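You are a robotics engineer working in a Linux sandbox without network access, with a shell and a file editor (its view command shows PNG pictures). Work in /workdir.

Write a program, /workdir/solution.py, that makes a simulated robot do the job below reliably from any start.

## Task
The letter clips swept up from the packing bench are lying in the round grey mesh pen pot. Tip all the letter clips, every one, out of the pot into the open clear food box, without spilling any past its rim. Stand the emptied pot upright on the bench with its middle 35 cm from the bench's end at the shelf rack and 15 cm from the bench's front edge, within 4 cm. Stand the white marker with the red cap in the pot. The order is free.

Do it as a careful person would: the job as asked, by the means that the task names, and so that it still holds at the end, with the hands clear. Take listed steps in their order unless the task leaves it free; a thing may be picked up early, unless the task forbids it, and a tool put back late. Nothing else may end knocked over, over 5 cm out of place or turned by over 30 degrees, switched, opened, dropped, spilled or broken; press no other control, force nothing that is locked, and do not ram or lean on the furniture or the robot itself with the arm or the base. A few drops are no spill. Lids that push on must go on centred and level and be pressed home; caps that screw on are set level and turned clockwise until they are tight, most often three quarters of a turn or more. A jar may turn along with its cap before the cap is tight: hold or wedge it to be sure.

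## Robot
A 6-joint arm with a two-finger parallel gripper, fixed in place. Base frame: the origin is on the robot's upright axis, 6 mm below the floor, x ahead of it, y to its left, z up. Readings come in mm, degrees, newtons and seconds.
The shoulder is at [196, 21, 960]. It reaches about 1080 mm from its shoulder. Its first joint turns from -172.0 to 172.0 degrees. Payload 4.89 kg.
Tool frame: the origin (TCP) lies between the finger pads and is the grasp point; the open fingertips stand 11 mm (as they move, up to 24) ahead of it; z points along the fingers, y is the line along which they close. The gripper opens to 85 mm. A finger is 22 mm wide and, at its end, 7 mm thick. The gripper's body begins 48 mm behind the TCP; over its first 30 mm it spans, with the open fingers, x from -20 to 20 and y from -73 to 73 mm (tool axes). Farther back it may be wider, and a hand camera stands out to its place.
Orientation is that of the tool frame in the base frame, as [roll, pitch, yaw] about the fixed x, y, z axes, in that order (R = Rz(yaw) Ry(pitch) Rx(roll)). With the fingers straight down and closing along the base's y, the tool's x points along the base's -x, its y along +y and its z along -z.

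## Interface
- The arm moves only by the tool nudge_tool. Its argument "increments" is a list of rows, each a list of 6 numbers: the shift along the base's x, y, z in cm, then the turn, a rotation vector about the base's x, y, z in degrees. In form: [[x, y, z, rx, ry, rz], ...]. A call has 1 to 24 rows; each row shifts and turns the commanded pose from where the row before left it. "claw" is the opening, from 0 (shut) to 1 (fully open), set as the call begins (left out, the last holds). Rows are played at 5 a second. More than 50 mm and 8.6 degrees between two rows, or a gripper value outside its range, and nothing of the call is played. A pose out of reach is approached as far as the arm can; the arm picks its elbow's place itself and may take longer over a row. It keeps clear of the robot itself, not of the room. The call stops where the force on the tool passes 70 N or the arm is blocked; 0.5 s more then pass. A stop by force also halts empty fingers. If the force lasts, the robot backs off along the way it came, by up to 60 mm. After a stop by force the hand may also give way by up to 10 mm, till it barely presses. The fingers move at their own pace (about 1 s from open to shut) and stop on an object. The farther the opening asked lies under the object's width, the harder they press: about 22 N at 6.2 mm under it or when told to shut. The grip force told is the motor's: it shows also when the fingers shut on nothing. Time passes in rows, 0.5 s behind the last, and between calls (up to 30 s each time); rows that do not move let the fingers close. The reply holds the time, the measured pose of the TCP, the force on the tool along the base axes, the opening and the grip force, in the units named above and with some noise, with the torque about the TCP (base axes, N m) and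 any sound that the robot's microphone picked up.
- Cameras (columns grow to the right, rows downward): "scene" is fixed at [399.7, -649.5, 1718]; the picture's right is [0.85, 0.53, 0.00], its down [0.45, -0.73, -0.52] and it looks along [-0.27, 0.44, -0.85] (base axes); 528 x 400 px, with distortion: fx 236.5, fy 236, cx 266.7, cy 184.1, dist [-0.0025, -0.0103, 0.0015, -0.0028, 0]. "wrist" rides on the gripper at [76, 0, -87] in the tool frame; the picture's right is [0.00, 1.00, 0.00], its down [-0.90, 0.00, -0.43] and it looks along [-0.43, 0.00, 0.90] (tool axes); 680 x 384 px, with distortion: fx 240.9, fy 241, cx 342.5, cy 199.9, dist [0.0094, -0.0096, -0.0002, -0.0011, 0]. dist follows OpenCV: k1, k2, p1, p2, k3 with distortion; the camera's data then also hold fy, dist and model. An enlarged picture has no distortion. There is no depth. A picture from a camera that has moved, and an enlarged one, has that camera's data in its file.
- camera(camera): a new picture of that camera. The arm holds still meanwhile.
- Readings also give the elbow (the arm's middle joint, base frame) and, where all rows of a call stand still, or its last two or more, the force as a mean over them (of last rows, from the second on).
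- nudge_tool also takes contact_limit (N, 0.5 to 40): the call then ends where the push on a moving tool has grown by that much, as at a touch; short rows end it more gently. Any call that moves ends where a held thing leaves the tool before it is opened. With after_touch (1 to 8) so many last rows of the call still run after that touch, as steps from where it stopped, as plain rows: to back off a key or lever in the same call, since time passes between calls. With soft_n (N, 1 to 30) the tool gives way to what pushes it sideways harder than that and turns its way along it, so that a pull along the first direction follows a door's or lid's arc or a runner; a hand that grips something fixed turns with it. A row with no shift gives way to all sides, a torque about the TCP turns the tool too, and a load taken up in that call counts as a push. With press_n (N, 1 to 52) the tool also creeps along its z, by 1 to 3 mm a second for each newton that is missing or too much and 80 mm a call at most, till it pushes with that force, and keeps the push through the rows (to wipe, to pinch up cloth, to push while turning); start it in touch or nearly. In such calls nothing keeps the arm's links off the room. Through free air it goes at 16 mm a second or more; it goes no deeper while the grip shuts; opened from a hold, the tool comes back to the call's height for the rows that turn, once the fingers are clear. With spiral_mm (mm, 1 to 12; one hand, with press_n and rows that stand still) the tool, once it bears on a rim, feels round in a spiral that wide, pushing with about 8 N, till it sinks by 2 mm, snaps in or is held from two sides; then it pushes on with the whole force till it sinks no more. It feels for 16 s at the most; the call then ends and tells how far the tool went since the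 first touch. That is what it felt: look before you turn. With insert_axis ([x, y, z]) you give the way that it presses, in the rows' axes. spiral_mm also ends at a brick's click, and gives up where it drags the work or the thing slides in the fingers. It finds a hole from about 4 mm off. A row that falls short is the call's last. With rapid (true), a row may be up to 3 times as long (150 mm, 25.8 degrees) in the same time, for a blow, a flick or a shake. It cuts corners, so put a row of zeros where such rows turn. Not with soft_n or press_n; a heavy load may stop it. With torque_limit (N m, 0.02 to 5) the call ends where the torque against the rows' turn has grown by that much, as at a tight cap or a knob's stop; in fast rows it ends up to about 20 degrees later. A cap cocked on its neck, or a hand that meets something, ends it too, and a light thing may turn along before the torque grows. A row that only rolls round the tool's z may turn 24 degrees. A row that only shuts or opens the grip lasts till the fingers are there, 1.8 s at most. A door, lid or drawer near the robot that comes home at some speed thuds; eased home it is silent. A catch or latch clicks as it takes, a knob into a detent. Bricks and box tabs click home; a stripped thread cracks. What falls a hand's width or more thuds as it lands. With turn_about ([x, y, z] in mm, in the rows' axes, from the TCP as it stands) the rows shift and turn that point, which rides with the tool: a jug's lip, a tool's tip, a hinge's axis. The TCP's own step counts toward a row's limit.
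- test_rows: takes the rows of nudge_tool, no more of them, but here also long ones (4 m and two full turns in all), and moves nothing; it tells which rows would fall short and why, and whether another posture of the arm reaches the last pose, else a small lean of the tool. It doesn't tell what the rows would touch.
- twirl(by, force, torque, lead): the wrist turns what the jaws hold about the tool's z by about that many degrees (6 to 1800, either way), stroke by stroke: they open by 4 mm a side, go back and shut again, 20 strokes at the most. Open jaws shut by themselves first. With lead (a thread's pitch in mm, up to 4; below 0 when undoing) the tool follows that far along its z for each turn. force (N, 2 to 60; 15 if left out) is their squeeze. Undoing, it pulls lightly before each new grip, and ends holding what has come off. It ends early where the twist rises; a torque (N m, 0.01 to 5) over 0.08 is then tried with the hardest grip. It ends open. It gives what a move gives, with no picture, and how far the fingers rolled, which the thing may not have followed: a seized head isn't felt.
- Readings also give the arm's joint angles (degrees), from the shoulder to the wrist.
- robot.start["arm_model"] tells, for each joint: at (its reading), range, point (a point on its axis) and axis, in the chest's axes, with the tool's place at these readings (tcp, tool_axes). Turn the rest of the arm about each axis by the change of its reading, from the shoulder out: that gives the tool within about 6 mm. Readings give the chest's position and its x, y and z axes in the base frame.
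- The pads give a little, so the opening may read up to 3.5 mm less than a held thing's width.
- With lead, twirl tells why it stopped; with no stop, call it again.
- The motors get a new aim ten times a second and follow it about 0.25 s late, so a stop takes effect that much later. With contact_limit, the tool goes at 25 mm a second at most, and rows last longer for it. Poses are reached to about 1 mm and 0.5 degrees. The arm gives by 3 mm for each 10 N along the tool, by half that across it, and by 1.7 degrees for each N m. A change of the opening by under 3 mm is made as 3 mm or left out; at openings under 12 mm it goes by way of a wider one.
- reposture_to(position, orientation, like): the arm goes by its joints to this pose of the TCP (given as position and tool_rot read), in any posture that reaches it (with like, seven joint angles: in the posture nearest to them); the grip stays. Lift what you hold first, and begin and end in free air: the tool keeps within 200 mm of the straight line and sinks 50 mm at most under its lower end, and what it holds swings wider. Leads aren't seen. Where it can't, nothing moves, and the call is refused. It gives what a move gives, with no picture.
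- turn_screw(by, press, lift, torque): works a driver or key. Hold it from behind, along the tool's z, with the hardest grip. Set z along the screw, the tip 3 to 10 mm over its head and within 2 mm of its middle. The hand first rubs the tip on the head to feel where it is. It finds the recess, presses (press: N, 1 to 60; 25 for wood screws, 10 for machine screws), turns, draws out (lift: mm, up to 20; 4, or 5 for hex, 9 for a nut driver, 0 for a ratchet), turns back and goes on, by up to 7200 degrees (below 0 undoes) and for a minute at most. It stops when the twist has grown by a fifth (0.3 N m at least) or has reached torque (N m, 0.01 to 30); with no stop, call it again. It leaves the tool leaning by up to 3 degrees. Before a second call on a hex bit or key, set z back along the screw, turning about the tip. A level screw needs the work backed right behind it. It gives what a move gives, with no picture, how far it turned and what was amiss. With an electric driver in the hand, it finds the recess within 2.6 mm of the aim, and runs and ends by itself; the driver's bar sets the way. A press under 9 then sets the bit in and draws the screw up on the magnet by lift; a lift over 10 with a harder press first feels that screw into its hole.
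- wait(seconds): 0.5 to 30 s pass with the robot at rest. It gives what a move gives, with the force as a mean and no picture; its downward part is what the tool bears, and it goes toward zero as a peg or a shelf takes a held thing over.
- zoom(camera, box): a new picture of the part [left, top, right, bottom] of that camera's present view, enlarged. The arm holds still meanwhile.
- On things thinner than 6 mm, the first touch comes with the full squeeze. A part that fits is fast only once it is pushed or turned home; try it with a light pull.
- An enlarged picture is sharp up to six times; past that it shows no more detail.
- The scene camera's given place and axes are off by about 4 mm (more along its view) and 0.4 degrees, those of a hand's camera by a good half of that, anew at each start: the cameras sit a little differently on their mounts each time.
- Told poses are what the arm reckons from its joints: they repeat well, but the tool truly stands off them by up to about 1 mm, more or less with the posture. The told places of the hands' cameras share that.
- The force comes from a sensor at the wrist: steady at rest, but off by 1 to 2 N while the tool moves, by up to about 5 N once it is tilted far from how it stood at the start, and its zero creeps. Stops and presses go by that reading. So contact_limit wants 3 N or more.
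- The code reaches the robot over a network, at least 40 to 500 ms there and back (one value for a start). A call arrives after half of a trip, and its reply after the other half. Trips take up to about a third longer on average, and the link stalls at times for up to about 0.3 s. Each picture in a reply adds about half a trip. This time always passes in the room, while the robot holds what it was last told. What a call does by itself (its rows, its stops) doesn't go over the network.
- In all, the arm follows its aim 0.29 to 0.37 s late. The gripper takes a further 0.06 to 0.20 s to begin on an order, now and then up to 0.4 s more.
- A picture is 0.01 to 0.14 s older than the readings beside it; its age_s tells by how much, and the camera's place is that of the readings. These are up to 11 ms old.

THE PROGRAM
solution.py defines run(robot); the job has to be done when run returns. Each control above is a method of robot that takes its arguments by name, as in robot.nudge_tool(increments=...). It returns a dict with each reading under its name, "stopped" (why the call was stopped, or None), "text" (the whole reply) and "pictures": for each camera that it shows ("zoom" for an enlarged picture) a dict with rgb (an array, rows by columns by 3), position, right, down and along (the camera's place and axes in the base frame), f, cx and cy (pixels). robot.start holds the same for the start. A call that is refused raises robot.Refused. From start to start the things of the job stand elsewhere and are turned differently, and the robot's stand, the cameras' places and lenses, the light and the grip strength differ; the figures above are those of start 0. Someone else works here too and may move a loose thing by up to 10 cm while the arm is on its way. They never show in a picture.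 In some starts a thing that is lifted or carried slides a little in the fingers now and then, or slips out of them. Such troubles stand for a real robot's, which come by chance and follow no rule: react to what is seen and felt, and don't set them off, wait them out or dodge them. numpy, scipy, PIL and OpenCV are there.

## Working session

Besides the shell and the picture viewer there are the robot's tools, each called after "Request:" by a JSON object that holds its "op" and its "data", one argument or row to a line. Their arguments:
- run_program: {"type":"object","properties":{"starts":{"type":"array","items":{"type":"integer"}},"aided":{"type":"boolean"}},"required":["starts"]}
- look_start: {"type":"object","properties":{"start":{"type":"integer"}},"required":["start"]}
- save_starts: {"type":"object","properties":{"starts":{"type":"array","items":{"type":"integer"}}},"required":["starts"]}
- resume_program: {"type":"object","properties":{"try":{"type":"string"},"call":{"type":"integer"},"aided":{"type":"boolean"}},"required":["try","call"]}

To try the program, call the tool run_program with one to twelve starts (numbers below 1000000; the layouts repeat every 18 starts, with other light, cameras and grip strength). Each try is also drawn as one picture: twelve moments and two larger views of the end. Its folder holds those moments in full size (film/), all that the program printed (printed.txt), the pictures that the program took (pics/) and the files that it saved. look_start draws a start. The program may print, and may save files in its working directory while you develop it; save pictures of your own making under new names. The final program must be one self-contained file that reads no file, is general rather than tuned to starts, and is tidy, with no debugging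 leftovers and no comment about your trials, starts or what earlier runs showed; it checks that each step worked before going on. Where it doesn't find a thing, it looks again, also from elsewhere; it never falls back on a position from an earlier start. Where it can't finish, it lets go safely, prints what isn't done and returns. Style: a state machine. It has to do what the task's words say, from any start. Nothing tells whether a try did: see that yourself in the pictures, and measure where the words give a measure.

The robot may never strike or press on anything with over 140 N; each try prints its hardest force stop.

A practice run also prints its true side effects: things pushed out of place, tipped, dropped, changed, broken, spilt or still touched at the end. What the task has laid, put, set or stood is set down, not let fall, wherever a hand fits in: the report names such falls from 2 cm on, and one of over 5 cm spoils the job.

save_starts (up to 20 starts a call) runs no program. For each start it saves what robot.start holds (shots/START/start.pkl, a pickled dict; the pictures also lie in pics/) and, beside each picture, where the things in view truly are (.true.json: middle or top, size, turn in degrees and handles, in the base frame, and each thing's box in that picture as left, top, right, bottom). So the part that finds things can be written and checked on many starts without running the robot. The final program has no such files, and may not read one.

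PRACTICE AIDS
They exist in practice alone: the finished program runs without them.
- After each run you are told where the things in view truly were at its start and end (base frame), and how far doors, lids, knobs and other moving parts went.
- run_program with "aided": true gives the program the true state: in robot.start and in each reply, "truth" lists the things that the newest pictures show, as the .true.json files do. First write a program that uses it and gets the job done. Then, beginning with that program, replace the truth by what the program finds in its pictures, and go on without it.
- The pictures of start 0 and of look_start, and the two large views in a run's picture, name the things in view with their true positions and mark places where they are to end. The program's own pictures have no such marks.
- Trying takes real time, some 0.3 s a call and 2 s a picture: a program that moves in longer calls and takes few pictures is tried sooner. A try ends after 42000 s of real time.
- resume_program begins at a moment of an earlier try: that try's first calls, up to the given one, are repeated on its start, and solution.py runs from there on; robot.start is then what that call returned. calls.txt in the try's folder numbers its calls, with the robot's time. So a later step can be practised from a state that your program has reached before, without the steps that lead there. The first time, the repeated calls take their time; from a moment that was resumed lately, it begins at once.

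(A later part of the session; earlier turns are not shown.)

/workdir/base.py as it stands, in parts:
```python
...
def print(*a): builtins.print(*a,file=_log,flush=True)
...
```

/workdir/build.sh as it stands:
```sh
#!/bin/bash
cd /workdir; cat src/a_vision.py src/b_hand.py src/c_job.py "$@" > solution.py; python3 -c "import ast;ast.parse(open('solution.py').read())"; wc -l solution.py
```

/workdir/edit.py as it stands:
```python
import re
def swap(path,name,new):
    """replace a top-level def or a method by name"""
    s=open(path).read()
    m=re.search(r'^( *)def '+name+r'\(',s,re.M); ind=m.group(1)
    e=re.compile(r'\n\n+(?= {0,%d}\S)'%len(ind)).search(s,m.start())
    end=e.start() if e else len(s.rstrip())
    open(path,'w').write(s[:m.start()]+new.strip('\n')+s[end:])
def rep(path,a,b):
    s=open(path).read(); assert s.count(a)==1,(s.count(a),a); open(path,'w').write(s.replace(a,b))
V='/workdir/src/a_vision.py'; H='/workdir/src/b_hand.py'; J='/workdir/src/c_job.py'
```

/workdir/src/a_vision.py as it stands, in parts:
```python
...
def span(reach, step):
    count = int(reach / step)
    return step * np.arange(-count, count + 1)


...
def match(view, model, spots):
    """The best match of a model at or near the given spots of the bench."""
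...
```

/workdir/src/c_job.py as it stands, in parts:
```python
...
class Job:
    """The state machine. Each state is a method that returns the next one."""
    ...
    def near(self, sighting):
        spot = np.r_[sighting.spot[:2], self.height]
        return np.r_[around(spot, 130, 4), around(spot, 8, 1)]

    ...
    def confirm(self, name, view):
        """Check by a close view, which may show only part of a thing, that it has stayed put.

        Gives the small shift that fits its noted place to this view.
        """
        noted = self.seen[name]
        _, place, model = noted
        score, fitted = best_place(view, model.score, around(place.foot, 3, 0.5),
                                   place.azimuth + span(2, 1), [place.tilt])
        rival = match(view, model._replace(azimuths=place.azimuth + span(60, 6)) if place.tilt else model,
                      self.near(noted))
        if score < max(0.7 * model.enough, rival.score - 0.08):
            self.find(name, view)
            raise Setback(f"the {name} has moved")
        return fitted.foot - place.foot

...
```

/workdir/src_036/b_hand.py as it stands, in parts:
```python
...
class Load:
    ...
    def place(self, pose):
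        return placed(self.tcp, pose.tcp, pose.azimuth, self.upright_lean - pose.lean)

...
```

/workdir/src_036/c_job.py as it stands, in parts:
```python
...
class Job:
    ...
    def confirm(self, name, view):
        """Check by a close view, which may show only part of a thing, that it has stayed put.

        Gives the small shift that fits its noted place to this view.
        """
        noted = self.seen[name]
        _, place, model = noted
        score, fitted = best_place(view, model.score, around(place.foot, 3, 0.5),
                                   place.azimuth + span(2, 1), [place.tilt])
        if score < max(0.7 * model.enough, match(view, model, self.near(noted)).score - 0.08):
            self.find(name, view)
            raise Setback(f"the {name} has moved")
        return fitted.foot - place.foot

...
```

Request:
{"op": "resume_program", "data": {
  "try": "036_start76",
  "call": 25
}}

```text
start 76: the program ran to its end; ended at 475 s after 193 calls; force stops 0; side effects: none; picture: runs/039_start76/film.png
truly, at the start (base frame, mm): pen pot middle [586.0, -431.0, 959.0], turned -43.0 degrees; food box middle [669.0, -205.0, 941.0], turned -5.0 degrees; letter clip middle [587.0, -430.0, 920.0], turned -43.0 degrees; letter clip middle [587.0, -430.0, 933.0], turned -43.0 degrees; letter clip middle [587.0, -430.0, 946.0], turned -43.0 degrees; packing bench top [869.0, -413.0, 910.0], turned -95.0 degrees; marker pen middle [862.0, -131.0, 919.0], turned -5.0 degrees
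truly, at the end (base frame, mm): pen pot middle [642.0, 56.0, 959.0], turned -126.0 degrees; food box middle [666.0, -205.0, 941.0], turned -6.0 degrees; letter clip middle [632.0, -196.0, 934.0], turned 67.0 degrees; letter clip middle [687.0, -202.0, 936.0], turned 44.0 degrees; packing bench top [869.0, -413.0, 910.0], turned -95.0 degrees; marker pen middle [640.0, 57.0, 974.0], turned 96.0 degrees; marker cap middle [640.0, 58.0, 1026.0], turned 96.0 degrees; clip tail middle [628.0, -194.0, 929.0], turned to -0.0 degrees (shut 0.0, open 22.0); clip tail middle [634.0, -199.0, 925.0], turned to -0.0 degrees (shut 0.0, open 22.0); clip tail middle [690.0, -206.0, 932.0], turned to -0.0 degrees (shut 0.0, open 22.0); cleaning cloth middle [897.0, 187.0, 923.0], its own corners [[824.0, 260.0, 913.0], [820.0, 246.0, 919.0], [812.0, 248.0, 925.0], [833.0, 260.0, 931.0]], 28% lying open; top drawer middle [742.0, 39.0, 780.0], slid to 0.0 (shut 0.0, open 475.0)
truly, parts that move: clip tail turns from 0 (shut) to 22 (open) degrees: -0 at the start, -0 to -0 on the way, -0 at the end; clip tail turns from 0 (shut) to 22 (open) degrees: -0 at the start, -0 to -0 on the way, -0 at the end; clip tail turns from 0 (shut) to 22 (open) degrees: -0 at the start, -0 to -0 on the way, -0 at the end; kitchen scale tare button slides from 0 (shut) to 2 (open) mm: -0 at the start, -0 to -0 on the way, -0 at the end; top drawer slides from 0 (shut) to 475 (open) mm: 0 at the start, 0 to 0 on the way, 0 at the end; second drawer slides from 0 (shut) to 475 (open) mm: 0 at the start, 0 to 0 on the way, 0 at the end; clip tail turns from 0 (shut) to 22 (open) degrees: -0 at the start, -0 to -0 on the way, -0 at the end; clip tail turns from 0 (shut) to 22 (open) degrees: -0 at the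 start, -0 to -0 on the way, -0 at the end
Setback in take_pot: the pot slipped out of the fingers
Setback in take_pot: the pot has moved
Setback in take_pot: the pot slipped out of the fingers
Setback in pour: the pot slipped out of the fingers
Setback in take_marker: the marker slipped out of the fingers
Not sure that every clip is in the box: the full pot fell over, and one may be lost.
goal [644.   56.4 910.8]
```

```bash
cd /workdir && grep -n " 18[0-9]\.[0-9] s\| 19[0-9]\.[0-9] s" runs/037_start81/calls.txt
```

```text
64:64 182.7 s wait
65:65 185.2 s nudge_tool
66:66 187.2 s nudge_tool
67:67 193.1 s nudge_tool
68:68 195.1 s nudge_tool
69:69 195.5 s camera
```

```bash
cd /workdir && grep -v "^  t\|   pic" runs/039_start76/log.txt | cut -c1-150 | sed -n 14,90p
```

```text
     match marker 0.19 [ 897.8 -545.6  908. ] az56
== feel_bench
   free_spot . 115 -> [642.7  59.8 908. ]
     mount_error [-2.6 -0.6  1.4]
     match_bench ([520.3 416.6 910.8] -4.25 0)
     match standing_pot 0.20 [ 783.6 -595.5  910.8] az0
     match standing_pot 0.21 [ 962.7 -636.2  910.8] az0
     match standing_pot 0.19 [ 787.8 -554.4  910.8] az0
     match lying_pot 0.41 [ 623.5 -518.9  910.8] az292
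     match lying_pot 0.63 [ 624.3 -517.9  910.8] az293
     match lying_pot 0.18 [ 929.  -535.1  910.8] az49
     match box 0.50 [ 666.  -205.4  910.8] az174
     match box 0.49 [ 667.  -204.2  910.8] az174
     match box 0.43 [ 668.9 -201.2  910.8] az175
     match marker 0.21 [ 753.  -578.1  910.8] az282
     match marker 0.58 [ 855.  -136.8  910.8] az87
     match marker 0.19 [ 896.9 -540.2  910.8] az56
== take_pot
     match standing_pot 0.24 [ 629.9 -533.9  910.8] az0
     match lying_pot 0.49 [ 626.3 -521.3  910.8] az291
   UNREACH [ 573.3 -501.7 1110.8] 293 -10 | [ 508.9 -456.7 1110.8] 291 -30 | [ 650.9 -584.1 1015.8] 291 -30 | [ 637.2 -549.2  950.8] 291 -30 | [ 637.2
       would fall short: row 3, 4, 5 (row 3: joint 3 at its end (1 is at the shoulder); short by 129.0 mm and 0.0 degrees; no clear posture reaches th
   UNREACH [ 573.3 -501.7 1110.8] 293 -10 | [ 557.1 -490.5 1110.8] 291 -15 | [ 644.3 -567.3 1023.2] 291 -15 | [ 637.2 -549.2  950.8] 291 -15 | [ 637.2
       would fall short: row 3 (row 3: joint 3 at its end (1 is at the shoulder); short by 22.0 mm and 0.0 degrees; another posture of the arm reaches
     match lying_pot 0.54 [ 626.3 -521.7  910.8] az292
   confirm pot . -> [0.5 0.  0. ]
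== recover
== take_pot
     match standing_pot 0.22 [ 634.7 -534.1  910.8] az0
     match lying_pot 0.50 [ 636.3 -522.7  910.8] az115
     match lying_pot 0.38 [ 677.9 -594.7  910.8] az124
     match standing_pot 0.15 [ 700.7 -622.7  910.8] az0
     match lying_pot 0.38 [ 678.1 -594.9  910.8] az124
== recover
== take_pot
     match standing_pot 0.25 [ 626.7 -513.3  910.8] az0
     match lying_pot 0.47 [ 634.1 -520.3  910.8] az296
   UNREACH [ 612.  -522.  1110.8] 125 -10 | [ 612.  -522.  1110.8] 125 -10 | [ 560.9 -483.  1110.8] 296 -15 | [ 560.9 -483.  1110.8] 296 -15 | [ 655.7
       would fall short: row 9 (row 9: joint 3 at its end (1 is at the shoulder); short by 34.0 mm and 0.0 degrees; another posture of the arm reaches
     match lying_pot 0.48 [ 634.1 -520.3  910.8] az297
   confirm pot . -> [-0.5  0.   0. ]
     follow 0.23 [-5.1 -0.3 78.3] 87.0
== pour
     follow 0.21 [-4.9 -0.6 78.2] 85.5
     match box 0.62 [ 668.  -204.8  910.8] az175
     follow 0.19 [-4.9 -0.6 78.2] 85.5
     match box 0.50 [ 665.4 -204.8  910.8] az175
   confirm box . -> [-3.   0.5  0. ]
     solid_area 0
     follow 0.27 [-5.3 -0.2 79.7] 80.0
== place_pot
   free_spot . 62.00 -> [644.   56.4 910.8]
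     follow 0.27 [-5.   0.4 79.6] 80.5
     match standing_pot 0.65 [642.   56.  910.8] az0
== seek_clips
     match clip 0.72 [ 671.9 -578.3  910.8] az92
== take_clip
     match clip 0.65 [ 670.9 -578.3  910.8] az92
   overlap [ 670.9 -578.3  931.8] 92 0 -> -300.83
     match clip 0.69 [ 674.3 -578.7  910.8] az97
   confirm clip . -> [ 2.5 -0.5  0. ]
     follow 0.41 [-6.8  0.  23.1] 11.0
== return_clip
     follow 0.32 [-6.8  0.  23.1] 11.0
     match standing_pot 0.64 [641.6  54.6 910.8] az0
     follow 0.23 [-6.8  0.  23.1] 11.0
     match standing_pot 0.39 [641.4  55.6 910.8] az0
   confirm pot . -> [0.5 1.  0. ]
== seek_clips
     match clip 0.05 [ 459.1 -613.9  910.8] az164
== seek_clips
     match clip 0.08 [ 781.9 -645.1  910.8] az59
== seek_clips
     match clip 0.08 [ 865.  -387.8  910.8] az159
== take_pot
     match standing_pot 0.73 [641.2  55.6 910.8] az0
     match standing_pot 0.66 [642.2  56.  910.8] az0
```

Request:
{"op": "resume_program", "data": {
  "try": "037_start81",
  "call": 66
}}

```text
start 81: the program ran to its end; ended at 388 s after 72 calls; force stops 0; side effects: none; picture: runs/040_start81/film.png
truly, at the start (base frame, mm): pen pot middle [613.0, -249.0, 956.0], turned 12.0 degrees; food box middle [625.0, -81.0, 938.0], turned 140.0 degrees; letter clip middle [613.0, -247.0, 917.0], turned 12.0 degrees; letter clip middle [613.0, -247.0, 930.0], turned 12.0 degrees; letter clip middle [613.0, -247.0, 943.0], turned 12.0 degrees; packing bench top [900.0, -194.0, 907.0], turned -83.0 degrees; marker pen middle [836.0, 81.0, 916.0], turned 7.0 degrees
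truly, at the end (base frame, mm): pen pot middle [589.0, 222.0, 956.0], turned -169.0 degrees; food box middle [624.0, -80.0, 938.0], turned 140.0 degrees; letter clip middle [634.0, -93.0, 918.0], turned 157.0 degrees; letter clip middle [596.0, -77.0, 927.0], turned -133.0 degrees; letter clip middle [587.0, -49.0, 927.0], turned 47.0 degrees; packing bench top [900.0, -194.0, 907.0], turned -83.0 degrees; marker pen middle [585.0, 223.0, 971.0], turned 78.0 degrees; marker cap middle [585.0, 224.0, 1023.0], turned 78.0 degrees; clip tail middle [591.0, -53.0, 930.0], turned to -0.0 degrees (shut 0.0, open 22.0); cleaning cloth middle [807.0, 399.0, 920.0], its own corners [[721.0, 456.0, 910.0], [719.0, 442.0, 916.0], [711.0, 442.0, 922.0], [729.0, 458.0, 928.0]], 28% lying open; clip tail middle [595.0, -77.0, 934.0], turned to -0.0 degrees (shut 0.0, open 22.0); top drawer middle [684.0, 223.0, 777.0], slid to 0.0 (shut 0.0, open 475.0); clip tail middle [633.0, -97.0, 913.0], turned to -0.0 degrees (shut 0.0, open 22.0)
truly, parts that move: clip tail turns from 0 (shut) to 22 (open) degrees: -0 at the start, -0 to -0 on the way, -0 at the end; top drawer slides from 0 (shut) to 475 (open) mm: 0 at the start, 0 to 0 on the way, 0 at the end; second drawer slides from 0 (shut) to 475 (open) mm: 0 at the start, 0 to 0 on the way, 0 at the end; kitchen scale tare button slides from 0 (shut) to 2 (open) mm: -0 at the start, -0 to -0 on the way, -0 at the end; clip tail turns from 0 (shut) to 22 (open) degrees: -0 at the start, -0 to -0 on the way, -0 at the end; clip tail turns from 0 (shut) to 22 (open) degrees: -0 at the start, -0 to -0 on the way, -0 at the end; spray bottle trigger turns from 0 (shut) to 20 (open) degrees: -0 at the start, -0 to -0 on the way,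 -0 at the end; clip tail turns from 0 (shut) to 22 (open) degrees: -0 at the start, -0 to -0 on the way, -0 at the end
Not sure that every clip is in the box: the full pot fell over, and one may be lost.
goal [588.  221.7 906.7]
```

```bash
cd /workdir && cat > e.py <<'EOF'
from edit import *
rep(J,'''        rival = match(view, model._replace(azimuths=place.azimuth + span(60, 6)) if place.tilt else model,
                      self.near(noted))
        if score < max(0.7 * model.enough, rival.score - 0.08):''','''        if score < max(0.7 * model.enough, match(view, model, self.near(noted)).score - 0.08):''')
EOF
python3 e.py && ./build.sh src/dev_tail.py
```

```text
1111 solution.py
```

Request:
{"op": "resume_program", "data": {
  "try": "037_start81",
  "call": 66
}}

```text
start 81: the program ran to its end; ended at 388 s after 72 calls; force stops 0; side effects: none; picture: runs/041_start81/film.png
truly, at the start (base frame, mm): pen pot middle [613.0, -249.0, 956.0], turned 12.0 degrees; food box middle [625.0, -81.0, 938.0], turned 140.0 degrees; letter clip middle [613.0, -247.0, 917.0], turned 12.0 degrees; letter clip middle [613.0, -247.0, 930.0], turned 12.0 degrees; letter clip middle [613.0, -247.0, 943.0], turned 12.0 degrees; packing bench top [900.0, -194.0, 907.0], turned -83.0 degrees; marker pen middle [836.0, 81.0, 916.0], turned 7.0 degrees
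truly, at the end (base frame, mm): pen pot middle [589.0, 222.0, 956.0], turned -169.0 degrees; food box middle [624.0, -80.0, 938.0], turned 140.0 degrees; letter clip middle [634.0, -93.0, 918.0], turned 157.0 degrees; letter clip middle [596.0, -77.0, 927.0], turned -133.0 degrees; letter clip middle [587.0, -49.0, 927.0], turned 47.0 degrees; packing bench top [900.0, -194.0, 907.0], turned -83.0 degrees; marker pen middle [589.0, 222.0, 971.0], turned 81.0 degrees; marker cap middle [590.0, 224.0, 1023.0], turned 81.0 degrees; clip tail middle [591.0, -53.0, 930.0], turned to -0.0 degrees (shut 0.0, open 22.0); cleaning cloth middle [807.0, 399.0, 920.0], its own corners [[721.0, 456.0, 910.0], [719.0, 442.0, 916.0], [711.0, 442.0, 922.0], [729.0, 458.0, 928.0]], 28% lying open; clip tail middle [595.0, -77.0, 934.0], turned to -0.0 degrees (shut 0.0, open 22.0); top drawer middle [684.0, 223.0, 777.0], slid to 0.0 (shut 0.0, open 475.0); clip tail middle [633.0, -97.0, 913.0], turned to -0.0 degrees (shut 0.0, open 22.0)
truly, parts that move: top drawer slides from 0 (shut) to 475 (open) mm: 0 at the start, 0 to 0 on the way, 0 at the end; clip tail turns from 0 (shut) to 22 (open) degrees: -0 at the start, -0 to -0 on the way, -0 at the end; clip tail turns from 0 (shut) to 22 (open) degrees: -0 at the start, -0 to -0 on the way, -0 at the end; clip tail turns from 0 (shut) to 22 (open) degrees: -0 at the start, -0 to -0 on the way, -0 at the end; second drawer slides from 0 (shut) to 475 (open) mm: 0 at the start, 0 to 0 on the way, 0 at the end; clip tail turns from 0 (shut) to 22 (open) degrees: -0 at the start, -0 to -0 on the way, -0 at the end; spray bottle trigger turns from 0 (shut) to 20 (open) degrees: -0 at the start, -0 to -0 on the way, -0 at the end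; kitchen scale tare button slides from 0 (shut) to 2 (open) mm: -0 at the start, -0 to -0 on the way, -0 at the end
Not sure that every clip is in the box: the full pot fell over, and one may be lost.
goal [588.  221.7 906.7]
```

```bash
cd /workdir && cat > src/dev_shallow.py <<'EOF'

_op = Job.pour; _full = POUR_STAGES; _cnt = [0]
def pour(s):
    global POUR_STAGES
    POUR_STAGES = tuple((min(t, 99), b, a) for t, b, a in _full) if not _cnt[0] else _full
    r = _op(s); _cnt[0] += 1; print('poured; emptied =', s.emptied); return r
Job.pour = pour
EOF
./build.sh src/dev_tail.py src/dev_shallow.py
```

```text
1118 solution.py
```

Request:
{"op": "resume_program", "data": {
  "try": "036_start79",
  "call": 92
}}

```text
start 79: the program ran to its end; ended at 416 s after 106 calls; force stops 0; side effects: none; picture: runs/042_start79/film.png
truly, at the start (base frame, mm): pen pot middle [614.0, -382.0, 965.0], turned 93.0 degrees; food box middle [707.0, -5.0, 947.0], turned 64.0 degrees; letter clip middle [612.0, -382.0, 926.0], turned 93.0 degrees; letter clip middle [612.0, -382.0, 939.0], turned 93.0 degrees; letter clip middle [612.0, -382.0, 952.0], turned 93.0 degrees; packing bench top [868.0, -299.0, 916.0], turned -89.0 degrees; marker pen middle [833.0, -19.0, 925.0], turned 1.0 degrees
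truly, at the end (base frame, mm): pen pot middle [601.0, 146.0, 965.0], turned -44.0 degrees; food box middle [708.0, -5.0, 947.0], turned 63.0 degrees; letter clip middle [702.0, 5.0, 934.0], turned 148.0 degrees; letter clip middle [729.0, 37.0, 927.0], turned 86.0 degrees; letter clip middle [712.0, -34.0, 942.0], turned 83.0 degrees; packing bench top [868.0, -299.0, 916.0], turned -89.0 degrees; marker pen middle [598.0, 146.0, 980.0], turned 72.0 degrees; marker cap middle [599.0, 147.0, 1032.0], turned 72.0 degrees; clip tail middle [701.0, 3.0, 928.0], turned to -0.0 degrees (shut 0.0, open 22.0); clip tail middle [707.0, -33.0, 946.0], turned to -0.0 degrees (shut 0.0, open 22.0); cleaning cloth middle [837.0, 300.0, 929.0], its own corners [[757.0, 366.0, 919.0], [754.0, 352.0, 925.0], [746.0, 353.0, 931.0], [766.0, 367.0, 937.0]], 28% lying open; top drawer middle [697.0, 138.0, 786.0], slid to 0.0 (shut 0.0, open 475.0)
truly, parts that move: clip tail turns from 0 (shut) to 22 (open) degrees: -0 at the start, -0 to -0 on the way, -0 at the end; top drawer slides from 0 (shut) to 475 (open) mm: 0 at the start, 0 to 0 on the way, 0 at the end; second drawer slides from 0 (shut) to 475 (open) mm: 0 at the start, 0 to 0 on the way, 0 at the end; kitchen scale tare button slides from 0 (shut) to 2 (open) mm: -0 at the start, -0 to -0 on the way, -0 at the end; clip tail turns from 0 (shut) to 22 (open) degrees: -0 at the start, -0 to -0 on the way, -0 at the end; clip tail turns from 0 (shut) to 22 (open) degrees: -0 at the start, -0 to -0 on the way, -0 at the end; clip tail turns from 0 (shut) to 22 (open) degrees: -0 at the start, -0 to -0 on the way, -0 at the end; clip tail turns from 0 (shut) to 22 (open) degrees: -0 at the start, -0 to -0 on the way, -0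 at the end
poured; emptied = False
poured; emptied = True
The job is done.
goal [599.5 146.5 916.4]
```

Request:
{"op": "run_program", "data": {
  "starts": [61]
}}

```text
start 61: the program ran to its end; ended at 239 s after 105 calls; force stops 0; side effects: none; picture: runs/043_start61/film.png
truly, at the start (base frame, mm): pen pot middle [614.0, -382.0, 963.0], turned 93.0 degrees; food box middle [707.0, -5.0, 944.0], turned 64.0 degrees; letter clip middle [612.0, -382.0, 924.0], turned 93.0 degrees; letter clip middle [612.0, -382.0, 937.0], turned 93.0 degrees; letter clip middle [612.0, -382.0, 949.0], turned 93.0 degrees; packing bench top [868.0, -299.0, 914.0], turned -89.0 degrees; marker pen middle [833.0, -19.0, 923.0], turned 1.0 degrees
truly, at the end (base frame, mm): pen pot middle [602.0, 146.0, 963.0], turned -6.0 degrees; food box middle [704.0, -5.0, 944.0], turned 62.0 degrees; letter clip middle [703.0, -4.0, 925.0], turned 73.0 degrees; letter clip middle [681.0, -40.0, 937.0], turned -106.0 degrees; letter clip middle [683.0, -40.0, 924.0], turned -121.0 degrees; packing bench top [868.0, -299.0, 914.0], turned -89.0 degrees; marker pen middle [602.0, 146.0, 978.0], turned 75.0 degrees; marker cap middle [602.0, 147.0, 1030.0], turned 75.0 degrees; clip tail middle [677.0, -39.0, 942.0], turned to -0.0 degrees (shut 0.0, open 22.0); cleaning cloth middle [837.0, 300.0, 926.0], its own corners [[757.0, 366.0, 917.0], [754.0, 352.0, 923.0], [746.0, 353.0, 928.0], [766.0, 367.0, 935.0]], 28% lying open; top drawer middle [697.0, 138.0, 784.0], slid to 0.0 (shut 0.0, open 475.0)
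truly, parts that move: clip tail turns from 0 (shut) to 22 (open) degrees: -0 at the start, -0 to -0 on the way, -0 at the end; top drawer slides from 0 (shut) to 475 (open) mm: 0 at the start, 0 to 0 on the way, 0 at the end; second drawer slides from 0 (shut) to 475 (open) mm: 0 at the start, 0 to 0 on the way, 0 at the end; kitchen scale tare button slides from 0 (shut) to 2 (open) mm: -0 at the start, -0 to -0 on the way, -0 at the end; clip tail turns from 0 (shut) to 22 (open) degrees: -0 at the start, -0 to -0 on the way, -0 at the end; clip tail turns from 0 (shut) to 22 (open) degrees: -0 at the start, -0 to -0 on the way, -0 at the end; clip tail turns from 0 (shut) to 22 (open) degrees: -0 at the start, -0 to -0 on the way, -0 at the end; clip tail turns from 0 (shut) to 22 (open) degrees: -0 at the start, -0 to -0 on the way, -0 at the end
poured; emptied = False
poured; emptied = True
The job is done.
goal [601.5 146.5 913.7]
```

```bash
cd /workdir && ./build.sh && (python3 -m pyflakes solution.py 2>/dev/null; grep -n -i "start\|trial\|debug\|open(" solution.py); md5sum solution.py
```

```text
1057 solution.py
497:        self.note(robot.start)
d430d3b2a47c2f61178f18e3e05ed5df  solution.py
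```

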